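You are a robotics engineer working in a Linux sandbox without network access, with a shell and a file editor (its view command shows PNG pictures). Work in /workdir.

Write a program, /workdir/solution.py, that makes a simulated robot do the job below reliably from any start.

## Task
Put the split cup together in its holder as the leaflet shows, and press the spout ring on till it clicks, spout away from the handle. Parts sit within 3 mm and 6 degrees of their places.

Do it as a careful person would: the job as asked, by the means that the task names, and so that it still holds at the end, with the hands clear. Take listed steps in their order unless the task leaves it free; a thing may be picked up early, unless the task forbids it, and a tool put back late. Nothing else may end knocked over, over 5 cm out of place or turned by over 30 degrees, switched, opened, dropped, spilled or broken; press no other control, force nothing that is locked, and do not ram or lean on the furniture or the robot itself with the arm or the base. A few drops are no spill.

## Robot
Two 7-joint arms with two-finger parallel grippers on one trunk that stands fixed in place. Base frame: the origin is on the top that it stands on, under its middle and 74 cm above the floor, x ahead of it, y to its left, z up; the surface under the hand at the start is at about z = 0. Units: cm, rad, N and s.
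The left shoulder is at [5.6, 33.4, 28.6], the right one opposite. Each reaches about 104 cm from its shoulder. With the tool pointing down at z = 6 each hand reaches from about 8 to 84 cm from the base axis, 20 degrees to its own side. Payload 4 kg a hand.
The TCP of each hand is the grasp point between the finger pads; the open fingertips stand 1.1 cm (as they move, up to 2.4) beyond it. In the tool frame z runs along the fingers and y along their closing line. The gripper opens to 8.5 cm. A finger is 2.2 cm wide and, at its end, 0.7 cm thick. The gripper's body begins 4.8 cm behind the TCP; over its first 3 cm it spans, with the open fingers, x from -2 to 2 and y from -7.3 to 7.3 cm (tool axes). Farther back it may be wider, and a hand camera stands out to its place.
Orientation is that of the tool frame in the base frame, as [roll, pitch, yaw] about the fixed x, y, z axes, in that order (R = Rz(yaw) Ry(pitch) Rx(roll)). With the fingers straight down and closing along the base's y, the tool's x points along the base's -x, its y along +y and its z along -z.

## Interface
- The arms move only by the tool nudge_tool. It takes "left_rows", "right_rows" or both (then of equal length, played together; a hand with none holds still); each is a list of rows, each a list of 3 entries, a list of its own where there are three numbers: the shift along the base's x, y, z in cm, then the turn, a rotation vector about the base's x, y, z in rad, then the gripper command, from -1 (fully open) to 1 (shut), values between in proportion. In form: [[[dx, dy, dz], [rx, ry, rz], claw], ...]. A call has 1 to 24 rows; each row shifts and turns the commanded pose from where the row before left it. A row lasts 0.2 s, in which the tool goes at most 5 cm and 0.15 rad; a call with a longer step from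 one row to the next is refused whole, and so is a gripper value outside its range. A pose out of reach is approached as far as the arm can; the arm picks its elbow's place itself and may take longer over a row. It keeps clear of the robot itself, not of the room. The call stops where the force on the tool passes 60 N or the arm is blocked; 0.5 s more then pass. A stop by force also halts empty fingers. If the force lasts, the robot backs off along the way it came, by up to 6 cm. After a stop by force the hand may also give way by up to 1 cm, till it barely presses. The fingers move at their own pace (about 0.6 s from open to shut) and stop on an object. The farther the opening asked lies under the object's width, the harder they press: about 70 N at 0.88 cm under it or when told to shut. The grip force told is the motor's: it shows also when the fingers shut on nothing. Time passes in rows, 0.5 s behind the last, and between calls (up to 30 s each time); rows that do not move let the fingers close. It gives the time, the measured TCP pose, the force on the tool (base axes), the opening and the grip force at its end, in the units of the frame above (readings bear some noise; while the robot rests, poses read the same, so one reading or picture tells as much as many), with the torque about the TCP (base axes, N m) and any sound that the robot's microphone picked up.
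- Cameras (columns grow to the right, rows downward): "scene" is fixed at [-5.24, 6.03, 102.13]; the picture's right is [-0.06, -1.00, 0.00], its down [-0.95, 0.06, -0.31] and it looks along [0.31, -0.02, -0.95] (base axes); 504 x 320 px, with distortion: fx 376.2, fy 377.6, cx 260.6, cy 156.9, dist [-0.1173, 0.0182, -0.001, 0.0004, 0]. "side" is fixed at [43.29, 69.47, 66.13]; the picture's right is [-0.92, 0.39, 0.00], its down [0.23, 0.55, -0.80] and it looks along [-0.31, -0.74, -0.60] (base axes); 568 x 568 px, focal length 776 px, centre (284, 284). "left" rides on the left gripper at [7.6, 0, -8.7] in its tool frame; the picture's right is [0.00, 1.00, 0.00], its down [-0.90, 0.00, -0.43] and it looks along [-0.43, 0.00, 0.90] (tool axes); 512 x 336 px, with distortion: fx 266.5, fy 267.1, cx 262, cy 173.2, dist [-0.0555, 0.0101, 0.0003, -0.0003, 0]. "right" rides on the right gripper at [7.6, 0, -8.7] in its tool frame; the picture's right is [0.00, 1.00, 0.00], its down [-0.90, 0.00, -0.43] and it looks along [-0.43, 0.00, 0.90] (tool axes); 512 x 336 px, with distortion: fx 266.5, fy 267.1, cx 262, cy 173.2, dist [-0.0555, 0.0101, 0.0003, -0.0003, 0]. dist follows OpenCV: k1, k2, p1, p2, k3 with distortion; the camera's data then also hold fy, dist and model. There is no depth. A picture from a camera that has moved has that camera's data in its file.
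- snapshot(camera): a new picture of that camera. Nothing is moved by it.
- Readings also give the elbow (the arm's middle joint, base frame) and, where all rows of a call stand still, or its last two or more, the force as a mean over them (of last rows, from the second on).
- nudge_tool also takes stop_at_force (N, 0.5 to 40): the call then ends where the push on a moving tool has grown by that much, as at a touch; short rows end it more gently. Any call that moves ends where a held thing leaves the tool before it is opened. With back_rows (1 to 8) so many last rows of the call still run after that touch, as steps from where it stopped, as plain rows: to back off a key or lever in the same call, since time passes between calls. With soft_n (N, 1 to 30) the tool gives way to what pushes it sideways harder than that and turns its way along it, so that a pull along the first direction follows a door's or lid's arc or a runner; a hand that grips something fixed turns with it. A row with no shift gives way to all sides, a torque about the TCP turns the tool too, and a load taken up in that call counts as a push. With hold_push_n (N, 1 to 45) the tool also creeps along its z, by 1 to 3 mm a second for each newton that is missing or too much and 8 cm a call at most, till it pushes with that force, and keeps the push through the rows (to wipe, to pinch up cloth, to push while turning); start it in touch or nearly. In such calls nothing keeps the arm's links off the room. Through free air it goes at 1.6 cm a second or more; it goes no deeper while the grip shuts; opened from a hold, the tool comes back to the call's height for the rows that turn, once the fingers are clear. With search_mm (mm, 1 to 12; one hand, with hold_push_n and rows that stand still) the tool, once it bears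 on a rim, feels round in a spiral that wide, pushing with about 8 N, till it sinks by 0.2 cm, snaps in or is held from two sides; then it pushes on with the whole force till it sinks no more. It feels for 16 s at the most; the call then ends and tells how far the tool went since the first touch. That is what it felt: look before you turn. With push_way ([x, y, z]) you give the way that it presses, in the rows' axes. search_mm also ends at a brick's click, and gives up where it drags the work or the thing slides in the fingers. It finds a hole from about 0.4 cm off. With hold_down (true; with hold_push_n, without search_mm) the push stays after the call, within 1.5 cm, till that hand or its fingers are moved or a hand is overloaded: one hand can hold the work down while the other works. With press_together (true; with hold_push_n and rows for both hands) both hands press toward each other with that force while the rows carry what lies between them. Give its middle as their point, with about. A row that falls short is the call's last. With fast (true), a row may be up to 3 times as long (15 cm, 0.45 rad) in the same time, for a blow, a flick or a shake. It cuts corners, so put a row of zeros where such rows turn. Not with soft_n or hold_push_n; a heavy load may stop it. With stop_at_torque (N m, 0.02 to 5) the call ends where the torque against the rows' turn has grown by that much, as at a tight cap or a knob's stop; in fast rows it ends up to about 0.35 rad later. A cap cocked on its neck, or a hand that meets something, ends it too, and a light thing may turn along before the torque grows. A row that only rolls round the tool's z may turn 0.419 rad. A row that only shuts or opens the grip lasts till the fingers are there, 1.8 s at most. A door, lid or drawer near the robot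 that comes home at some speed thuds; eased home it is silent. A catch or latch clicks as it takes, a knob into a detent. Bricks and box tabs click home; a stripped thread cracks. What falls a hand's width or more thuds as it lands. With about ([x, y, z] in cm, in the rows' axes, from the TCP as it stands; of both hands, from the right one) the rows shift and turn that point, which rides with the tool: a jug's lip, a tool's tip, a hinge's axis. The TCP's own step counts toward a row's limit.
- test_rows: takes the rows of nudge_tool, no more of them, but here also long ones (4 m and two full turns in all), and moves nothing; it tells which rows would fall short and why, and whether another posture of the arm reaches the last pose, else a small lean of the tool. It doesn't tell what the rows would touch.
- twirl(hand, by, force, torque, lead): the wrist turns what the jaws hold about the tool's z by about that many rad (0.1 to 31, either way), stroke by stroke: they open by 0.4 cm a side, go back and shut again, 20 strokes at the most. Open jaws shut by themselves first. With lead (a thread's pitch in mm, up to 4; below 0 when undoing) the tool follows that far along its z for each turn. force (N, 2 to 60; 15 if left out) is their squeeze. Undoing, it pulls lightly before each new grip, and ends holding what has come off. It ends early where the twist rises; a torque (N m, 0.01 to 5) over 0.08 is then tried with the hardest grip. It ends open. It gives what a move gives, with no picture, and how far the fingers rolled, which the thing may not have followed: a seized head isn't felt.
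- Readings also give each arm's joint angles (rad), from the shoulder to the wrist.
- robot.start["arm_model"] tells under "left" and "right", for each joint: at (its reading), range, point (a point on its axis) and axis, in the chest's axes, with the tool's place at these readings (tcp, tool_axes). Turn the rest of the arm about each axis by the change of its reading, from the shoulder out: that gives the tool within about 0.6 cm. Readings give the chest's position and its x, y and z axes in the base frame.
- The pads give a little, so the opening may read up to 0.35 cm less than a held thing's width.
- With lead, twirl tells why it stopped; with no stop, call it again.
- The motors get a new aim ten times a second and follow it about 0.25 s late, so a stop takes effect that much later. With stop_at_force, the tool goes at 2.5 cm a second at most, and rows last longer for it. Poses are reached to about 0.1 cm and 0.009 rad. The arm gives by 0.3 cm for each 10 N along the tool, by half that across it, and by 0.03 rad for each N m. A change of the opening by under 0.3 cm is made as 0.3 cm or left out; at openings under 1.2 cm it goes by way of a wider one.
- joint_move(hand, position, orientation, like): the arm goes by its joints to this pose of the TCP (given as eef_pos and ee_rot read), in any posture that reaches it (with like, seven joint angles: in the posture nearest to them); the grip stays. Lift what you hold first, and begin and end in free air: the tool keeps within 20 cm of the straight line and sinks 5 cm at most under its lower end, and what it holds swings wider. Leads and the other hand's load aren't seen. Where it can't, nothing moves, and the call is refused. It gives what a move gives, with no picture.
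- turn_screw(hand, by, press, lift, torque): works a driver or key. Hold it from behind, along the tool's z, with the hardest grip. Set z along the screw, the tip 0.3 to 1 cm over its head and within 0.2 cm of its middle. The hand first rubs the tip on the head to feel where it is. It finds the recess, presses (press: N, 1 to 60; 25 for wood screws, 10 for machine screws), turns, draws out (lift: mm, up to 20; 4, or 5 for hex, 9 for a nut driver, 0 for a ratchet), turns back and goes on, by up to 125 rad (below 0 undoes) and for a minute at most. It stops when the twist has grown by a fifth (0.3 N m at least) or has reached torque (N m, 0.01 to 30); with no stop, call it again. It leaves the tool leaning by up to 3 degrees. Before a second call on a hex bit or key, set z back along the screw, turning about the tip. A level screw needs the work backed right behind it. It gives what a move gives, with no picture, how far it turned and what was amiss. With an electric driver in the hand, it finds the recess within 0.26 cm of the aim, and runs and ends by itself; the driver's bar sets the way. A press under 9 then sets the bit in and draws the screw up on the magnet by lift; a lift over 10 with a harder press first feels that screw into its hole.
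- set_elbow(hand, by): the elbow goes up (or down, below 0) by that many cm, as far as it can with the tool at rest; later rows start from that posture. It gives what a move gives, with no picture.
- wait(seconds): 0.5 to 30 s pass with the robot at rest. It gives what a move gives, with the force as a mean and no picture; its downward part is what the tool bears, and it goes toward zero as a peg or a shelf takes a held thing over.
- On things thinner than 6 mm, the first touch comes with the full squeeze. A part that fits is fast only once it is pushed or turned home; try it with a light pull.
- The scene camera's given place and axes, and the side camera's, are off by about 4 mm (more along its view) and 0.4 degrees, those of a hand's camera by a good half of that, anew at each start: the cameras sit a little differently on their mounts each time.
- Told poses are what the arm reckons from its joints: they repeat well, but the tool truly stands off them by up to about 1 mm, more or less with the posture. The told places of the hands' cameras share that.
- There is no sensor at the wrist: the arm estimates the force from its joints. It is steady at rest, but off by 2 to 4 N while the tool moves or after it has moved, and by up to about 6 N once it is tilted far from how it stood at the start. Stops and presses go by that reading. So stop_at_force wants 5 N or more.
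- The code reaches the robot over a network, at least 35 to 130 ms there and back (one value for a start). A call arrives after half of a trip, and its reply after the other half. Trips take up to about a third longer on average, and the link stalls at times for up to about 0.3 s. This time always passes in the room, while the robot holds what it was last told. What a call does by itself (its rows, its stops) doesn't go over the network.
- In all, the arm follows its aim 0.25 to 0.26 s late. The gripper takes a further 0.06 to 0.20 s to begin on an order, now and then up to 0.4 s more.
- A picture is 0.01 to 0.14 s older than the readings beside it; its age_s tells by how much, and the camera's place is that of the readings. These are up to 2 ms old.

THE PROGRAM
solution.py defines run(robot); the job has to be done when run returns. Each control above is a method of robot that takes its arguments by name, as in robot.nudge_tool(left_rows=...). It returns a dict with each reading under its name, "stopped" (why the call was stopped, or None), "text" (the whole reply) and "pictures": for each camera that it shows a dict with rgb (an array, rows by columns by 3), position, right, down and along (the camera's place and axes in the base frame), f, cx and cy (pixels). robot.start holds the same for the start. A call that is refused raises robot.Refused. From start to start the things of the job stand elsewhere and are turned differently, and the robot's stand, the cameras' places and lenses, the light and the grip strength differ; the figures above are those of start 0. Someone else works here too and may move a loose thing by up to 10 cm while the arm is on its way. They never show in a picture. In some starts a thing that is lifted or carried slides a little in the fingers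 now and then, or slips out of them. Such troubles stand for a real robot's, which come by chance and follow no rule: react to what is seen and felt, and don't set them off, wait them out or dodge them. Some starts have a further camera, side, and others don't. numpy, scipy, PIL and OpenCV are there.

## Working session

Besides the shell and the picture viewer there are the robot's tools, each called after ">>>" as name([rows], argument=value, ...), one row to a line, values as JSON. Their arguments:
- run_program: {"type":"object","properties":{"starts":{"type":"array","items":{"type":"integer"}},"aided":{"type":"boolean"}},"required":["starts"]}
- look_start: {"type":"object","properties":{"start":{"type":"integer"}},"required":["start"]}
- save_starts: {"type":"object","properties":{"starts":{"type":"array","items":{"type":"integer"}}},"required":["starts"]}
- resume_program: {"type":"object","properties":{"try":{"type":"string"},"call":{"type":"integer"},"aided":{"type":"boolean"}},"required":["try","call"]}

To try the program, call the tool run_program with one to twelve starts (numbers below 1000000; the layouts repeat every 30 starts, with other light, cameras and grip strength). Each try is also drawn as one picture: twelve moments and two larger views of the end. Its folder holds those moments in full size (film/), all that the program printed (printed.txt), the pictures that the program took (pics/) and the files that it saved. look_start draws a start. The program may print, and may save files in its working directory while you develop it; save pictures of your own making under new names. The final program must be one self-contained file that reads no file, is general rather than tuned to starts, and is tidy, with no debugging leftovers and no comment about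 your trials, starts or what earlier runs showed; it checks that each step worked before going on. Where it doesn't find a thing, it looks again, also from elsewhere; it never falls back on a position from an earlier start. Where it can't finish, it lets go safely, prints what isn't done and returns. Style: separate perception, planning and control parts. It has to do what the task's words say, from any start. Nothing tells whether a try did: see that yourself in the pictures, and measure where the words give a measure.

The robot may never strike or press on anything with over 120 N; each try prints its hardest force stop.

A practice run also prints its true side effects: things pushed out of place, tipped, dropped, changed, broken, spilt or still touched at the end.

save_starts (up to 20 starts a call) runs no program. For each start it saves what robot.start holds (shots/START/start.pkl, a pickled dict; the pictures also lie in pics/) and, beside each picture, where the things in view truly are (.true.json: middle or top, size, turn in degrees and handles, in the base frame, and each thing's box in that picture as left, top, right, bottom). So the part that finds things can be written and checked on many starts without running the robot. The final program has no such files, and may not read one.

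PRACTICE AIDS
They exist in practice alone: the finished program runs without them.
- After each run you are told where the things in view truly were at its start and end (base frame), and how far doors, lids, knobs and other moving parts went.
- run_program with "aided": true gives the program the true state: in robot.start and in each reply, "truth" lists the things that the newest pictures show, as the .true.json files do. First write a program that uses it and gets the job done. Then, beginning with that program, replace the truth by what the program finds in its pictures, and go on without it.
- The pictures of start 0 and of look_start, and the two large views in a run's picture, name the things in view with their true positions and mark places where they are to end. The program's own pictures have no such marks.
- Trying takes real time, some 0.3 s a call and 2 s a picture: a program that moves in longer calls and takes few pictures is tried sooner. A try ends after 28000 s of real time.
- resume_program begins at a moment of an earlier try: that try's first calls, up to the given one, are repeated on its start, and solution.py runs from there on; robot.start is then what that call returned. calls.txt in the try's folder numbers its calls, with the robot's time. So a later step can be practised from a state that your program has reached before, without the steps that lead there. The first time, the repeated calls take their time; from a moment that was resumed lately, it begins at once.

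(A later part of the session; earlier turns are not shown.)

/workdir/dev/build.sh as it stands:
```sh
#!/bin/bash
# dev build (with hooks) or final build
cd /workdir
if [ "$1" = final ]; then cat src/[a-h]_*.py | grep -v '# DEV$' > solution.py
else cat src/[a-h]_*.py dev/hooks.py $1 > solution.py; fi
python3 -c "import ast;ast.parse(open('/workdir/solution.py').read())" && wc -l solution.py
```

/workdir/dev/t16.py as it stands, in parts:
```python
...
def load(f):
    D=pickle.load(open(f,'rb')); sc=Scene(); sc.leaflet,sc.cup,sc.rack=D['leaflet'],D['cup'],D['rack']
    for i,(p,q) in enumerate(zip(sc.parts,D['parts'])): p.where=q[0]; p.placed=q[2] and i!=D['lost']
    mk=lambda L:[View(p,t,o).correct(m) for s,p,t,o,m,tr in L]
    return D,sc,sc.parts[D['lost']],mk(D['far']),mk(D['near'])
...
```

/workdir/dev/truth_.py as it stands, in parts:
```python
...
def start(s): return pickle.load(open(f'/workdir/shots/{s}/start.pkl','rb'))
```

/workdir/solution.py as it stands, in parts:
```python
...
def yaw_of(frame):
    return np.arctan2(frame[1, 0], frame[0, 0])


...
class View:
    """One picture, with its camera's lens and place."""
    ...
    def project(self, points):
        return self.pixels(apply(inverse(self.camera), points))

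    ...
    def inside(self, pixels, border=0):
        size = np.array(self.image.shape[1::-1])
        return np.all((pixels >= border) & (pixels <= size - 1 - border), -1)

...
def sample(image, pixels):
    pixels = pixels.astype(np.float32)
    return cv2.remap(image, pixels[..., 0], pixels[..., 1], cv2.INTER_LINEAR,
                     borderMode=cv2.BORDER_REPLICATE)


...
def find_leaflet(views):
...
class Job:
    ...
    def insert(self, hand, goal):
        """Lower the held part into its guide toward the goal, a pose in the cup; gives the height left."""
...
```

View /workdir/runs/016_start58/film.png

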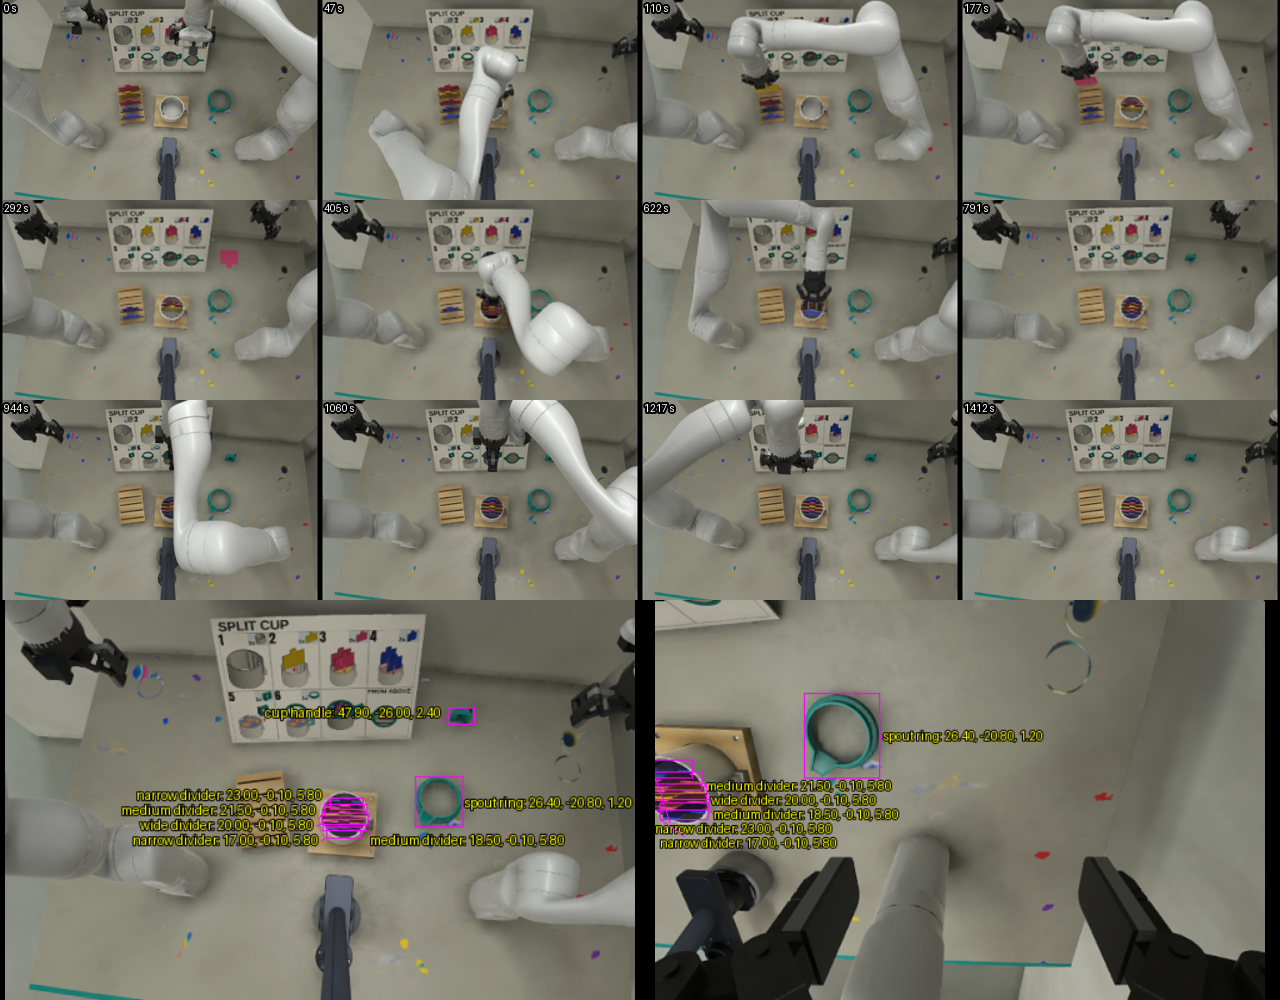

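```bash
cd /workdir; ls runs/016_start58/pics | head; ls shots | head -40; python3 - <<'E'
import pickle,glob
s=pickle.load(open(sorted(glob.glob('shots/*/start.pkl'))[0],'rb'))
import pprint
pprint.pprint(s['arm_model'],width=200)
print(s.keys())
E
```

```text
000_left.json
000_left.png
000_right.json
000_right.png
000_scene.json
000_scene.png
000_side.json
000_side.png
011_scene.json
011_scene.png
0
1
10
11
12
13
14
15
16
17
18
19
2
20
21
22
23
24
25
26
27
28
29
3
4
5
6
7
8
9
{'left': {'at': [-0.80303, 0.45152, -1.30341, 1.5235, 0.43633, 1.49679, 2.63492],
          'axis': [[0.0, 0.0, -1.0], [-0.7194, 0.6946, 0.0], [0.3031, 0.314, 0.8998], [0.4126, 0.8079, -0.4209], [0.8724, -0.4834, -0.0727], [0.4848, 0.8747, 0.0007], [0.0014, 0.0, -1.0]],
          'point': [[6.0, 33.0, -12.83], [5.61, 33.37, 0.0], [11.53, 40.42, 18.93], [17.65, 46.51, 38.13], [35.56, 35.92, 36.88], [44.8, 30.78, 36.11], [44.81, 30.77, 19.37]],
          'range': [[-3.05433, 3.05433], [-2.19911, 2.19911], [-3.05433, 3.05433], [0.03491, 2.53073], [-3.05433, 3.05433], [-2.04204, 2.04204], [-3.05433, 3.05433]],
          'slides': [False, False, False, False, False, False, False],
          'tcp': [44.83, 30.77, 5.16],
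          'tool_axes': [[-1.0, -0.0007, -0.0014], [-0.0007, 1.0, -0.0001], [0.0014, 0.0, -1.0]]},
 'right': {'at': [0.47578, 0.46443, -0.21886, 1.37916, 0.09931, 1.30847, 2.44398],
           'axis': [[0.0, 0.0, 1.0], [-0.4581, 0.8889, 0.0], [-0.3981, -0.2052, -0.8941], [-0.6197, 0.7787, 0.0973], [-0.7398, -0.6211, 0.2589], [-0.6427, 0.7661, 0.0015], [0.0006, -0.0014, 1.0]],
           'point': [[6.0, -33.0, -12.83], [6.25, -33.48, 0.0], [14.91, -29.73, 18.81], [22.89, -24.92, 37.69], [37.92, -11.47, 32.35], [45.74, -4.88, 29.61], [45.72, -4.84, 12.86]],
           'range': [[-3.05433, 3.05433], [-2.19911, 2.19911], [-3.05433, 3.05433], [0.03491, 2.53073], [-3.05433, 3.05433], [-2.04204, 2.04204], [-3.05433, 3.05433]],
           'slides': [False, False, False, False, False, False, False],
           'tcp': [45.71, -4.82, -1.34],
           'tool_axes': [[-1.0, -0.0004, 0.0006], [-0.0004, 1.0, 0.0014], [-0.0006, 0.0014, -1.0]]}}
dict_keys(['stopped', 'text', 'time_s', 'left_eef_pos', 'left_ee_rot', 'left_force', 'left_torque', 'left_width', 'left_finger_force', 'left_joint angles', 'left_elbow', 'right_eef_pos', 'right_ee_rot', 'right_force', 'right_torque', 'right_width', 'right_finger_force', 'right_joint angles', 'right_elbow', 'chest position', 'chest axes', 'pictures', 'arm_model'])
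```

```bash
cd /workdir; python3 - <<'E'
import pickle,numpy as np,cv2
ims=[]
for k in range(30):
    s=pickle.load(open(f'shots/{k}/start.pkl','rb'))
    im=s['pictures']['scene']['rgb'].copy()
    im=cv2.resize(im,(378,240),interpolation=cv2.INTER_AREA)
    cv2.putText(im,str(k),(5,230),0,0.6,(255,255,0),2)
    ims.append(im)
for n in range(2):
    m=np.vstack([np.hstack(ims[15*n+r*5:15*n+r*5+5]) for r in range(3)])
    cv2.imwrite(f'v/m{n}.png',m[...,::-1])
E
```

```text
(no output)
```

View /workdir/v/m0.png

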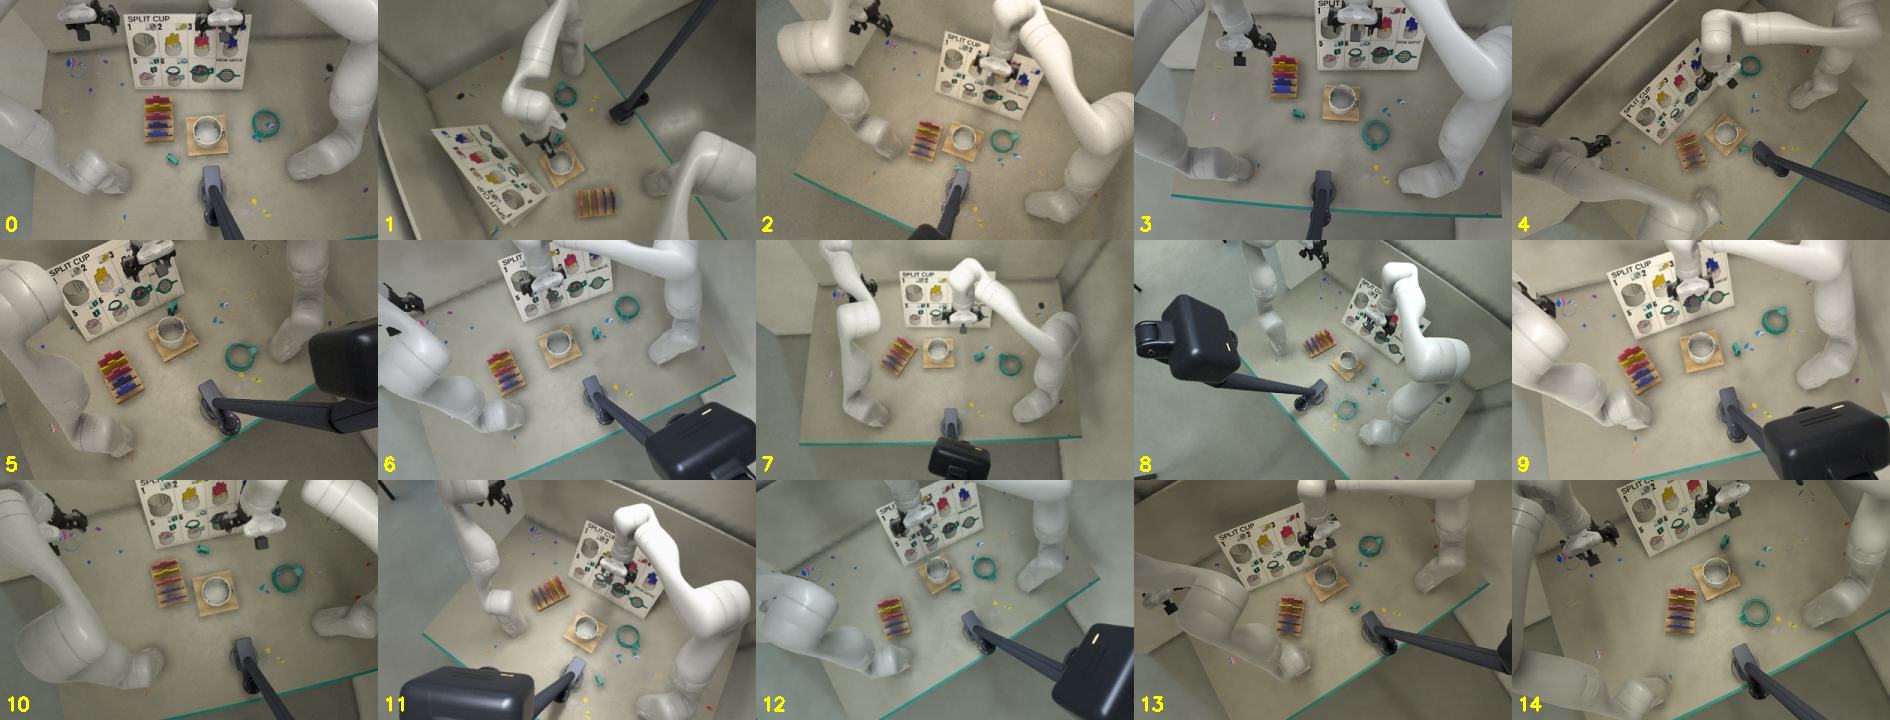

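View /workdir/v/m1.png

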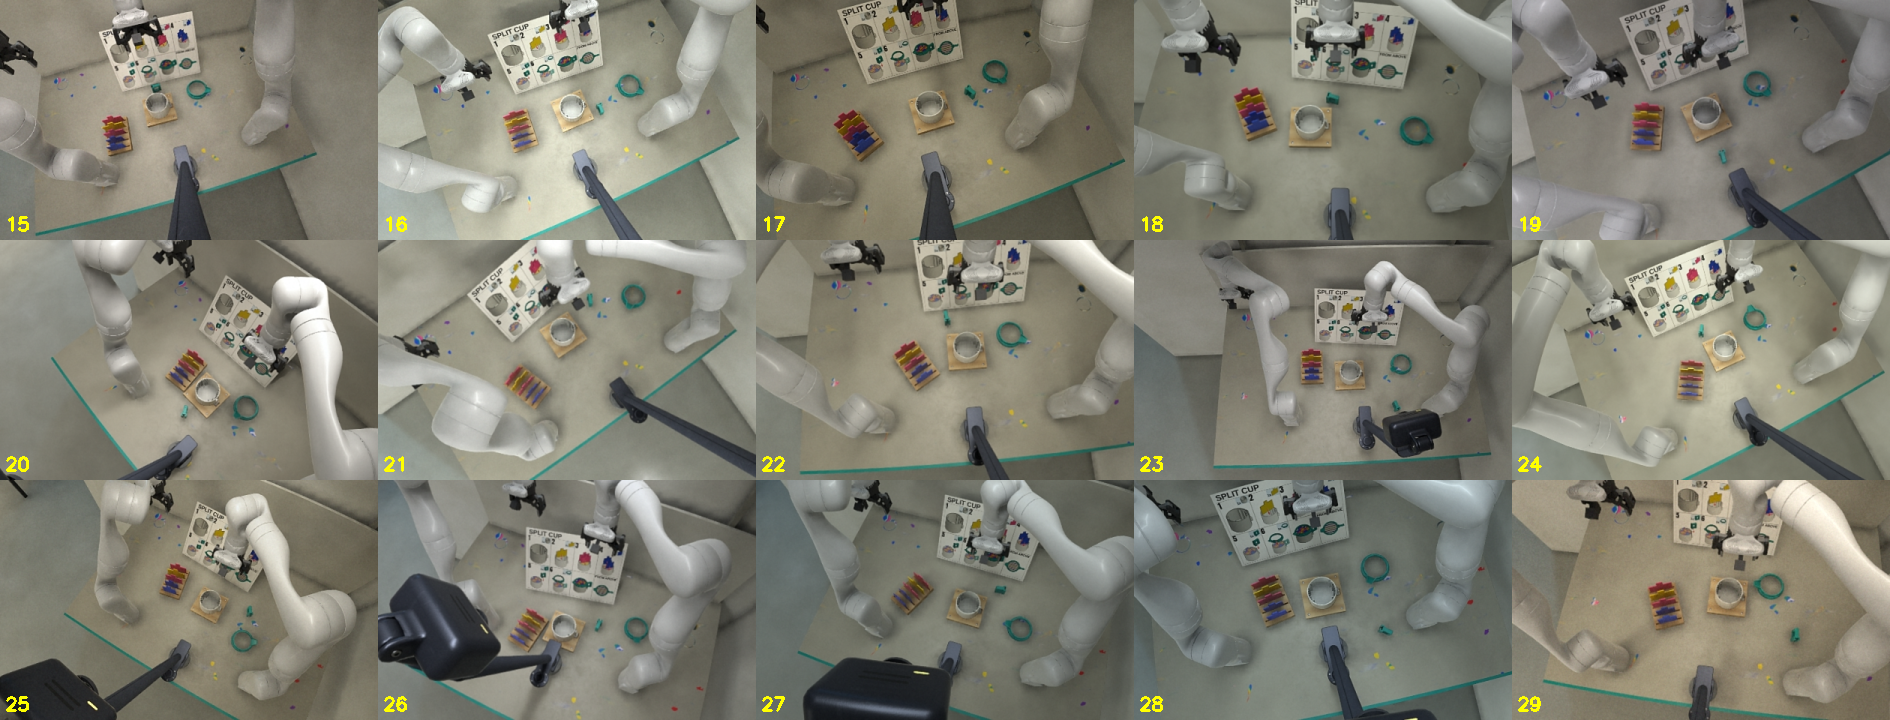

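```bash
cd /workdir; dev/build.sh; cat shots/0/pics/000_scene.true.json | head -c 1500; echo; cat > dev/t19.py <<'E'
import sys,pickle,json,numpy as np,cv2
sys.path.insert(0,'/workdir')
import solution as S
ims=[]
ks=[int(a) for a in sys.argv[1:]]
for k in ks:
    s=pickle.load(open(f'shots/{k}/start.pkl','rb'))
    v=S.View(s['pictures']['scene'])
    xs=np.arange(90,-40,-0.35); ys=np.arange(90,-90,-0.35)
    P=np.stack(np.meshgrid(xs,ys,[0],indexing='ij'),-1)[:,:,0]
    px=v.project(P)
    im=S.sample(s['pictures']['scene']['rgb'],px)*v.inside(px)[...,None]
    im=np.ascontiguousarray(np.clip(im*1.0/np.percentile(im,95)*230,0,255).astype(np.uint8))
    L=S.find_leaflet([v])
    def q(x,y): return int((90-y)/0.35),int((90-x)/0.35)
    for x in range(-20,81,20):
        for y in range(-80,81,20): cv2.circle(im,q(x,y),1,(255,0,0),-1)
    cv2.putText(im,f"{k} leaf {L[0,3]:.0f} {L[1,3]:.0f} {np.degrees(S.yaw_of(L)):.0f}",(5,20),0,0.6,(255,255,0),2)
    ims.append(im)
m=np.vstack([np.hstack(ims[r:r+3]) for r in range(0,len(ims),3)])
cv2.imwrite('v/m.png',m[...,::-1])
E
python3 dev/t19.py 0 3 7 8 23 26 1 4 20
```

```text
1981 solution.py
{"time_s": 0.0, "things": [{"name": "medium divider", "centre": [27.1, 17.3, 5.4], "size": [0.3, 8.7, 9.5], "yaw": 179.0, "tilt": 0, "foot_top_z": [0.6, 10.1], "box": [193, 150, 228, 161]}, {"name": "narrow divider", "centre": [20.7, 17.4, 5.4], "size": [0.3, 6.9, 9.5], "yaw": 179.0, "tilt": 0, "foot_top_z": [0.6, 10.1], "box": [196, 173, 225, 182]}, {"name": "wide divider", "centre": [30.3, 17.2, 5.4], "size": [0.3, 9.3, 9.5], "yaw": 179.0, "tilt": 0, "foot_top_z": [0.6, 10.1], "box": [192, 138, 228, 150]}, {"name": "medium divider", "centre": [33.5, 17.2, 5.4], "size": [0.3, 8.7, 9.5], "yaw": 179.0, "tilt": 0, "foot_top_z": [0.6, 10.1], "box":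 [193, 127, 227, 139]}, {"name": "narrow divider", "centre": [23.9, 17.3, 5.4], "size": [0.3, 6.9, 9.5], "yaw": 179.0, "tilt": 0, "foot_top_z": [0.6, 10.1], "box": [196, 161, 224, 171]}, {"name": "cup handle", "centre": [11.8, 12.8, 2.4], "size": [2.2, 4.4, 4.8], "yaw": 138.0, "tilt": 0, "foot_top_z": [0.0, 4.8], "box": [221, 202, 239, 220]}, {"name": "spout ring", "centre": [22.5, -22.2, 1.2], "size": [10.8, 12.4, 2.4], "yaw": -128.0, "tilt": 0, "foot_top_z": [0.0, 2.4], "box": [336, 146, 373, 185]}, {"name": "cup leaflet", "centre": [48.9, 4.7, 13.3], "size": [42.0, 19.3, 26.5], "yaw": -95.0, "tilt": 0, "foot_top_z": [0.0, 26.5], "box": [163, 18, 337, 119]}, {"name": "split cup", "centre": [20.0, -0.6, 4.6], "size": [10.0, 11.2, 8.0], "yaw": -180.0, "tilt": 0, "foot_top_z": [0.6, 8.6], "box": [257, 155, 299, 198]}, {"name": "divider Traceback (most recent call last):
  File "/workdir/dev/t19.py", line 18, in <module>
    cv2.putText(im,f"{k} leaf {L[0,3]:.0f} {L[1,3]:.0f} {np.degrees(S.yaw_of(L)):.0f}",(5,20),0,0.6,(255,255,0),2)
                               ~^^^^^
TypeError: 'NoneType' object is not subscriptable
```

View /workdir/v/m.png

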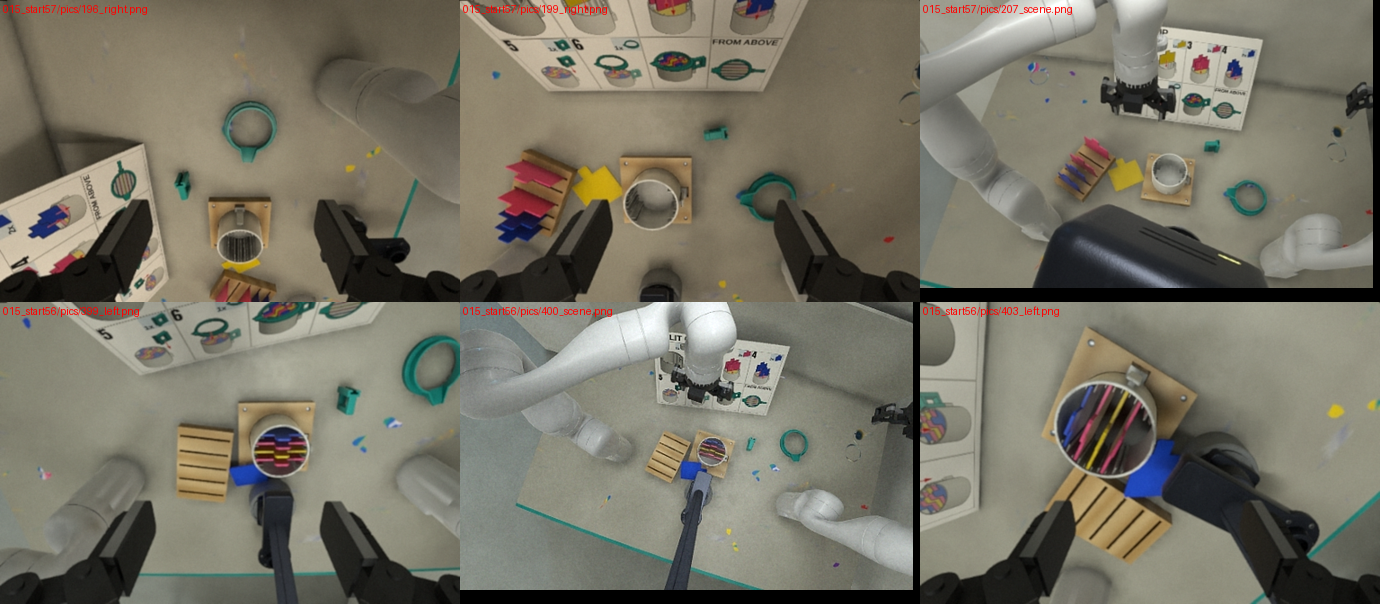

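```bash
cd /workdir; python3 - <<'E'
import re
s=open('dev/t19.py').read()
s=s.replace("L=S.find_leaflet([v])","T=[t for t in json.load(open(f'shots/{k}/pics/000_scene.true.json'))['things'] if 'leaflet' in t['name']][0]")
s=s.replace("{L[0,3]:.0f} {L[1,3]:.0f} {np.degrees(S.yaw_of(L)):.0f}","{T['centre'][:2]} {T['yaw']}")
open('dev/t19.py','w').write(s)
E
python3 dev/t19.py 0 3 7 8 23 26 1 4 20; python3 - <<'E'
import json
for k in range(30):
    T=json.load(open(f'/workdir/shots/{k}/pics/000_scene.true.json'))['things']
    g=lambda n:[t for t in T if n in t['name']]
    L=g('leaflet'); C=g('split cup')
    print(k,L and (L[0]['centre'],L[0]['yaw']),C and C[0]['centre'])
E
```

```text
0 ([48.9, 4.7, 13.3], -95.0) [20.0, -0.6, 4.6]
1 ([59.9, -5.9, 13.3], -78.0) [35.0, 4.4, 4.6]
2 ([48.0, 5.0, 13.3], -89.0) [20.0, 4.4, 4.6]
3 ([60.3, -14.6, 13.3], -86.0) [35.0, -5.6, 4.6]
4 ([48.6, 9.2, 13.3], -90.0) [20.0, 4.4, 4.6]
5 ([54.4, 7.5, 13.3], -90.0) [30.0, -0.6, 4.6]
6 ([50.1, -6.4, 13.3], -92.0) [25.0, 4.4, 4.6]
7 ([58.5, 0.0, 13.3], -92.0) [35.0, 4.4, 4.6]
8 ([53.9, 1.8, 13.3], -85.0) [25.0, -0.6, 4.6]
9 ([48.2, 9.7, 13.3], -82.0) [25.0, 4.4, 4.6]
10 ([55.9, 2.4, 13.3], -90.0) [25.0, 4.4, 4.6]
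11 ([49.6, 5.8, 13.3], -91.0) [20.0, 4.4, 4.6]
12 ([49.7, -10.0, 13.3], -94.0) [30.0, -0.6, 4.6]
13 ([50.9, 15.1, 13.3], -99.0) [30.0, 4.4, 4.6]
14 ([64.7, -5.3, 13.3], -87.0) [35.0, -5.6, 4.6]
15 ([55.3, 0.7, 13.3], -90.0) [30.0, 4.4, 4.6]
16 ([50.2, -6.4, 13.3], -94.0) [25.0, -5.6, 4.6]
17 ([55.0, -4.2, 13.3], -90.0) [25.0, -5.6, 4.6]
18 ([57.7, -3.9, 13.3], -96.0) [30.0, 9.4, 4.6]
19 ([57.8, -6.2, 13.3], -92.0) [30.0, -0.6, 4.6]
20 ([55.6, 15.1, 13.3], -90.0) [25.0, 9.4, 4.6]
21 ([57.6, 5.4, 13.3], -81.0) [35.0, 4.4, 4.6]
22 ([59.0, -4.9, 13.3], -88.0) [30.0, -0.6, 4.6]
23 ([51.7, -0.1, 13.3], -95.0) [25.0, 4.4, 4.6]
24 ([59.9, 0.3, 13.3], -89.0) [30.0, -5.6, 4.6]
25 ([57.3, 5.8, 13.3], -95.0) [30.0, -0.6, 4.6]
26 ([41.0, 6.7, 13.3], -79.0) [15.0, -0.6, 4.6]
27 ([54.9, 0.0, 13.3], -90.0) [25.0, -0.6, 4.6]
28 ([48.4, 7.3, 13.3], -85.0) [20.0, -0.6, 4.6]
29 ([65.5, -1.1, 13.3], -91.0) [35.0, -5.6, 4.6]
```

View /workdir/v/m.png

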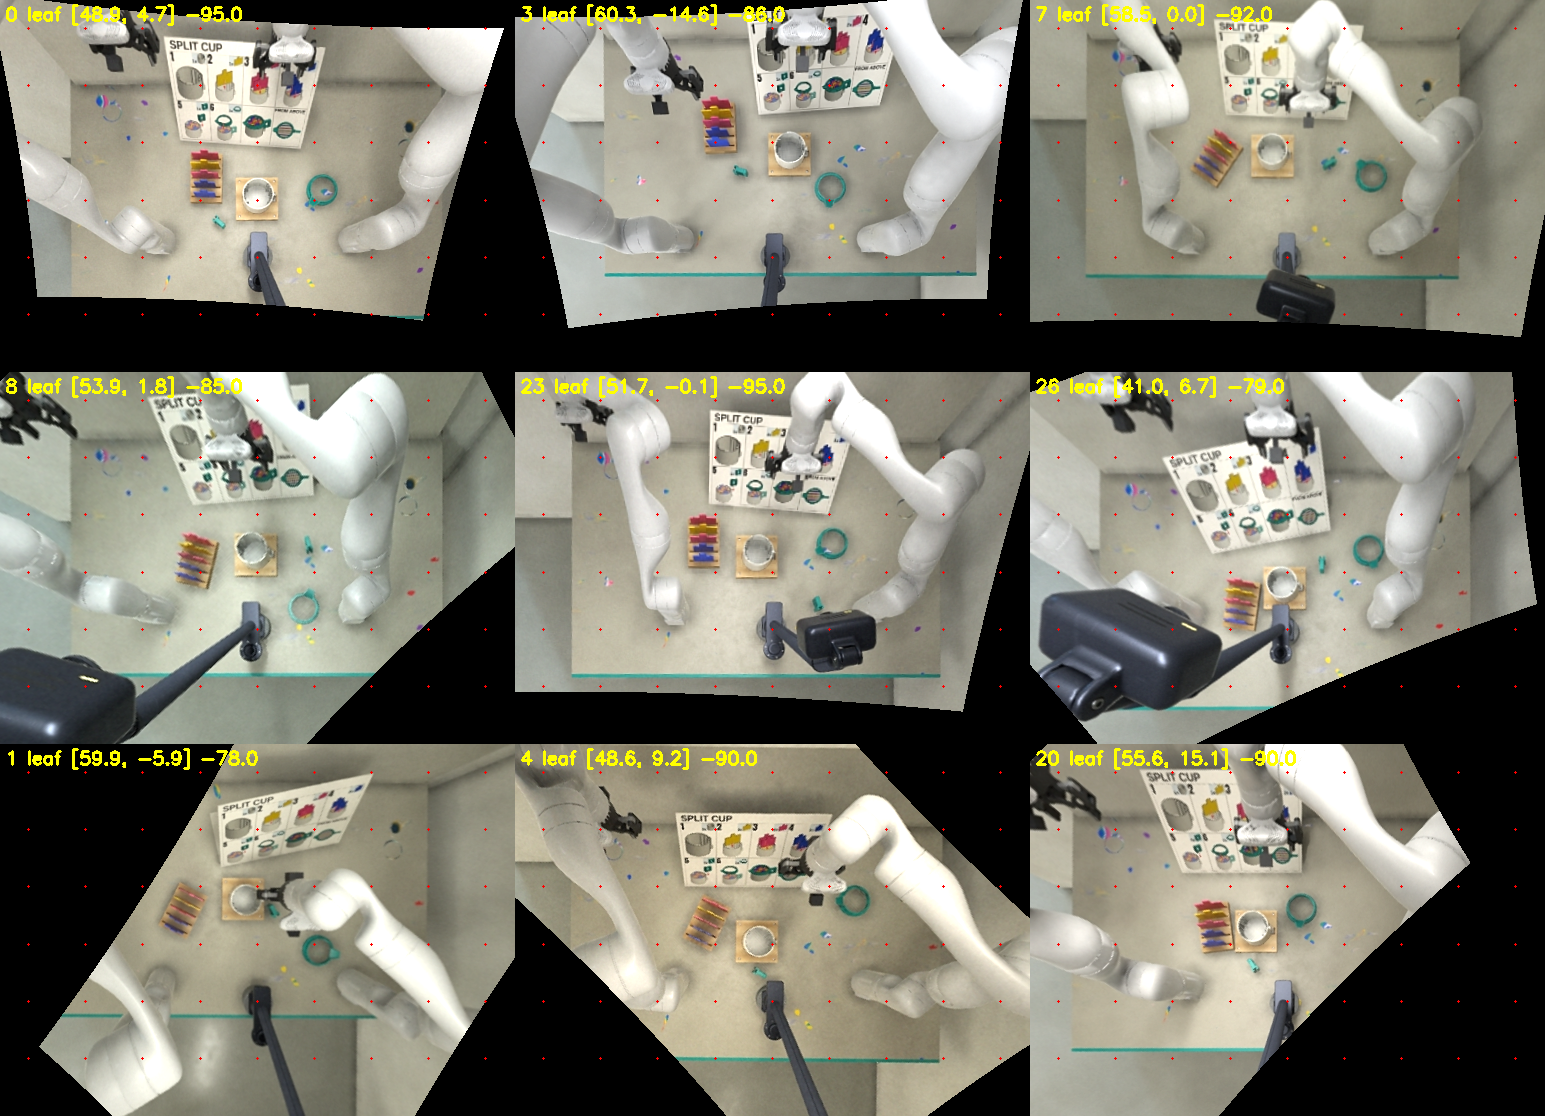

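```bash
cd /workdir; grep -l "leant\|hardest press" runs/*/log.txt; grep -h -o "the [a-z]* [a-z ]* leant on[^']*" runs/*/log.txt | sort | uniq -c; grep -c "out of reach" runs/01[3-6]*/log.txt | grep -v ':0'; cat dev/t18.py; cat dev/t9.py; grep -n "TROUBLE the right hand was stopped" -B8 runs/016_start60/log.txt | cut -c1-330
```

```text
runs/016_start58/log.txt
      1 the right forearm leant on something, up to 27 N
      1 the right forearm leant on something, up to 39 N
      1 the right forearm leant on something, up to 5 N
runs/013_start32/log.txt:2
runs/015_start54/log.txt:2
runs/016_start59/log.txt:7
from t16 import *
from t9 import solve
res=pickle.load(open('fallen.pkl','rb'))
for n in [int(a) for a in sys.argv[1:]] or res:
    D,sc,part,far,near=load(FILES[n]); t=time.time()
    fr=res[n]; s=settled(part.kind,fr); part.where=fr if s is None else s
    print(n,part.kind.name,D['truth']['centre'],'flat' if s is not None else 'askew',' > '.join(solve(sc,[part],sc.cup@STEPS[D['n']][1])),'%.1f'%(time.time()-t),flush=True)
from t7 import *
def scene_of(s):
    T=tr(s); sc=Scene(); sc.leaflet=T['leaflet']; sc.cup=T['cup']; sc.rack=T.get('rack')
    dv=list(T['div'])
    for p in sc.parts:
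        if p.kind is HANDLE: p.where=T['handle']
        elif p.kind is RING: p.where=T['ring']
        else:
            k=[i for i,(c,_) in enumerate(dv) if c==p.kind.colour]
            if k: p.where=dv.pop(k[0])[1]
    return sc
def desc(p): return '%s%.1f/t%.1f,%.1f/w%.1f%s'%(p.side[0],p.cost,tilt_of(p.part.where@p.grip.tool),tilt_of(p.goal@p.grip.tool),p.grip.width,'f' if p.grip.feel else '')
def solve(sc,parts,goal,depth=3):
    out=[]
    for _ in range(depth):
        p=next(clear_plans([q for part in parts for q in direct_plans(part,goal)],sc.bodies()),None)
        if p: out.append(desc(p)); p.part.where=p.goal; p.part.placed=True; return out
        p=next(clear_plans(staging_plans(parts[0],resting_places(sc,parts[0],goal)),sc.bodies()),None)
        if not p:
            p=next(clear_plans(drag_plans(parts[0],sc.bodies(parts[0])),sc.bodies()),None)
            if not p: break
            out.append('DRAG')
        out.append('S'+desc(p)+str(apply(p.goal,p.part.kind.shape.middle).round().astype(int))); k=p.part.kind
        d=min(k.downs,key=lambda d:(p.goal[:3,:3]@unit(d))[2]); fr=nudged(p.goal,np.r_[0,0,0,turn_onto(p.goal[:3,:3]@unit(d),-UP)])
        p.part.where=k.shape.raised(fr,0)
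    parts[0].placed=True; parts[0].where=goal
    return out+['NONE']
if __name__=='__main__':
  for s in map(int,sys.argv[1:]):
    sc=scene_of(s); out=[]; t=time.time()
    for kind,goal in STEPS:
        parts=[p for p in sc.loose(kind) if p.where is not None]
        out.append('>'.join(solve(sc,parts,sc.cup@goal)) if parts else '-')
    print(s,' '.join(out),round(time.time()-t,1),flush=True)
176-   #196 t417.4 right n1 d[0. 0. 0.] g0.01  -> [31.46, -41.85, 38.0] [3.14, -0.004, 0.016] F[1.3, 2.1, 0.7] T[-0.48, -0.04, 0.04] w4.15 j7 0.096 
177-   #198 t421.3 right n16 d[ -3.64  32.56 -25.19] g0.01  -> [27.89, -9.38, 12.73] [3.142, -0.002, -0.087] F[0.1, 0.9, 0.4] T[-0.35, 0.05, 0.08] w4.15 j7 -0.534 
178-   #199 snapshot {'camera': 'right'} pic 52
179-FOLLOW yellow divider [0.62] [  37.21  -10.26    0.1  -124.59    5.67  124.62] was [  37.23  -10.24    0.06 -124.62    5.63  124.63]
180-   #200 t424.8 right n7 d[-0.02 -0.02 -6.46] g0.01 {'stop_at_force': 12} -> [27.89, -9.31, 6.35] [-3.14, -0.004, -0.087] F[1.7, -0.1, 1.2] T[0.08, 0.28, 0.09] w4.15 j7 -0.38 
181-   #201 snapshot {'camera': 'right'} pic 53
182-FOLLOW yellow divider [0.72] [  37.18  -10.24    0.15 -124.6     5.65  124.63] was [  37.21  -10.26    0.1  -124.59    5.67  124.62]
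183-   #202 t427.0 right n4 d[-0.02  0.02 -3.45] g0.01 {'stop_at_force': 12} -> [27.84, -9.23, 4.2] [-3.138, -0.002, -0.087] F[0.2, 0.1, 0.5] T[0.0, 0.0, -0.25] w4.15 j7 -0.271 ["stopped in row 4 (right hand): the force on the tool changed by as much as was asked; the commanded pose now lies on the row's line, as far along as th
184:TROUBLE the right hand was stopped: stopped in row 4 (right hand): the force on the tool changed by as much as was asked; the commanded pose now lies on the row's line, as far along as the tool got
```

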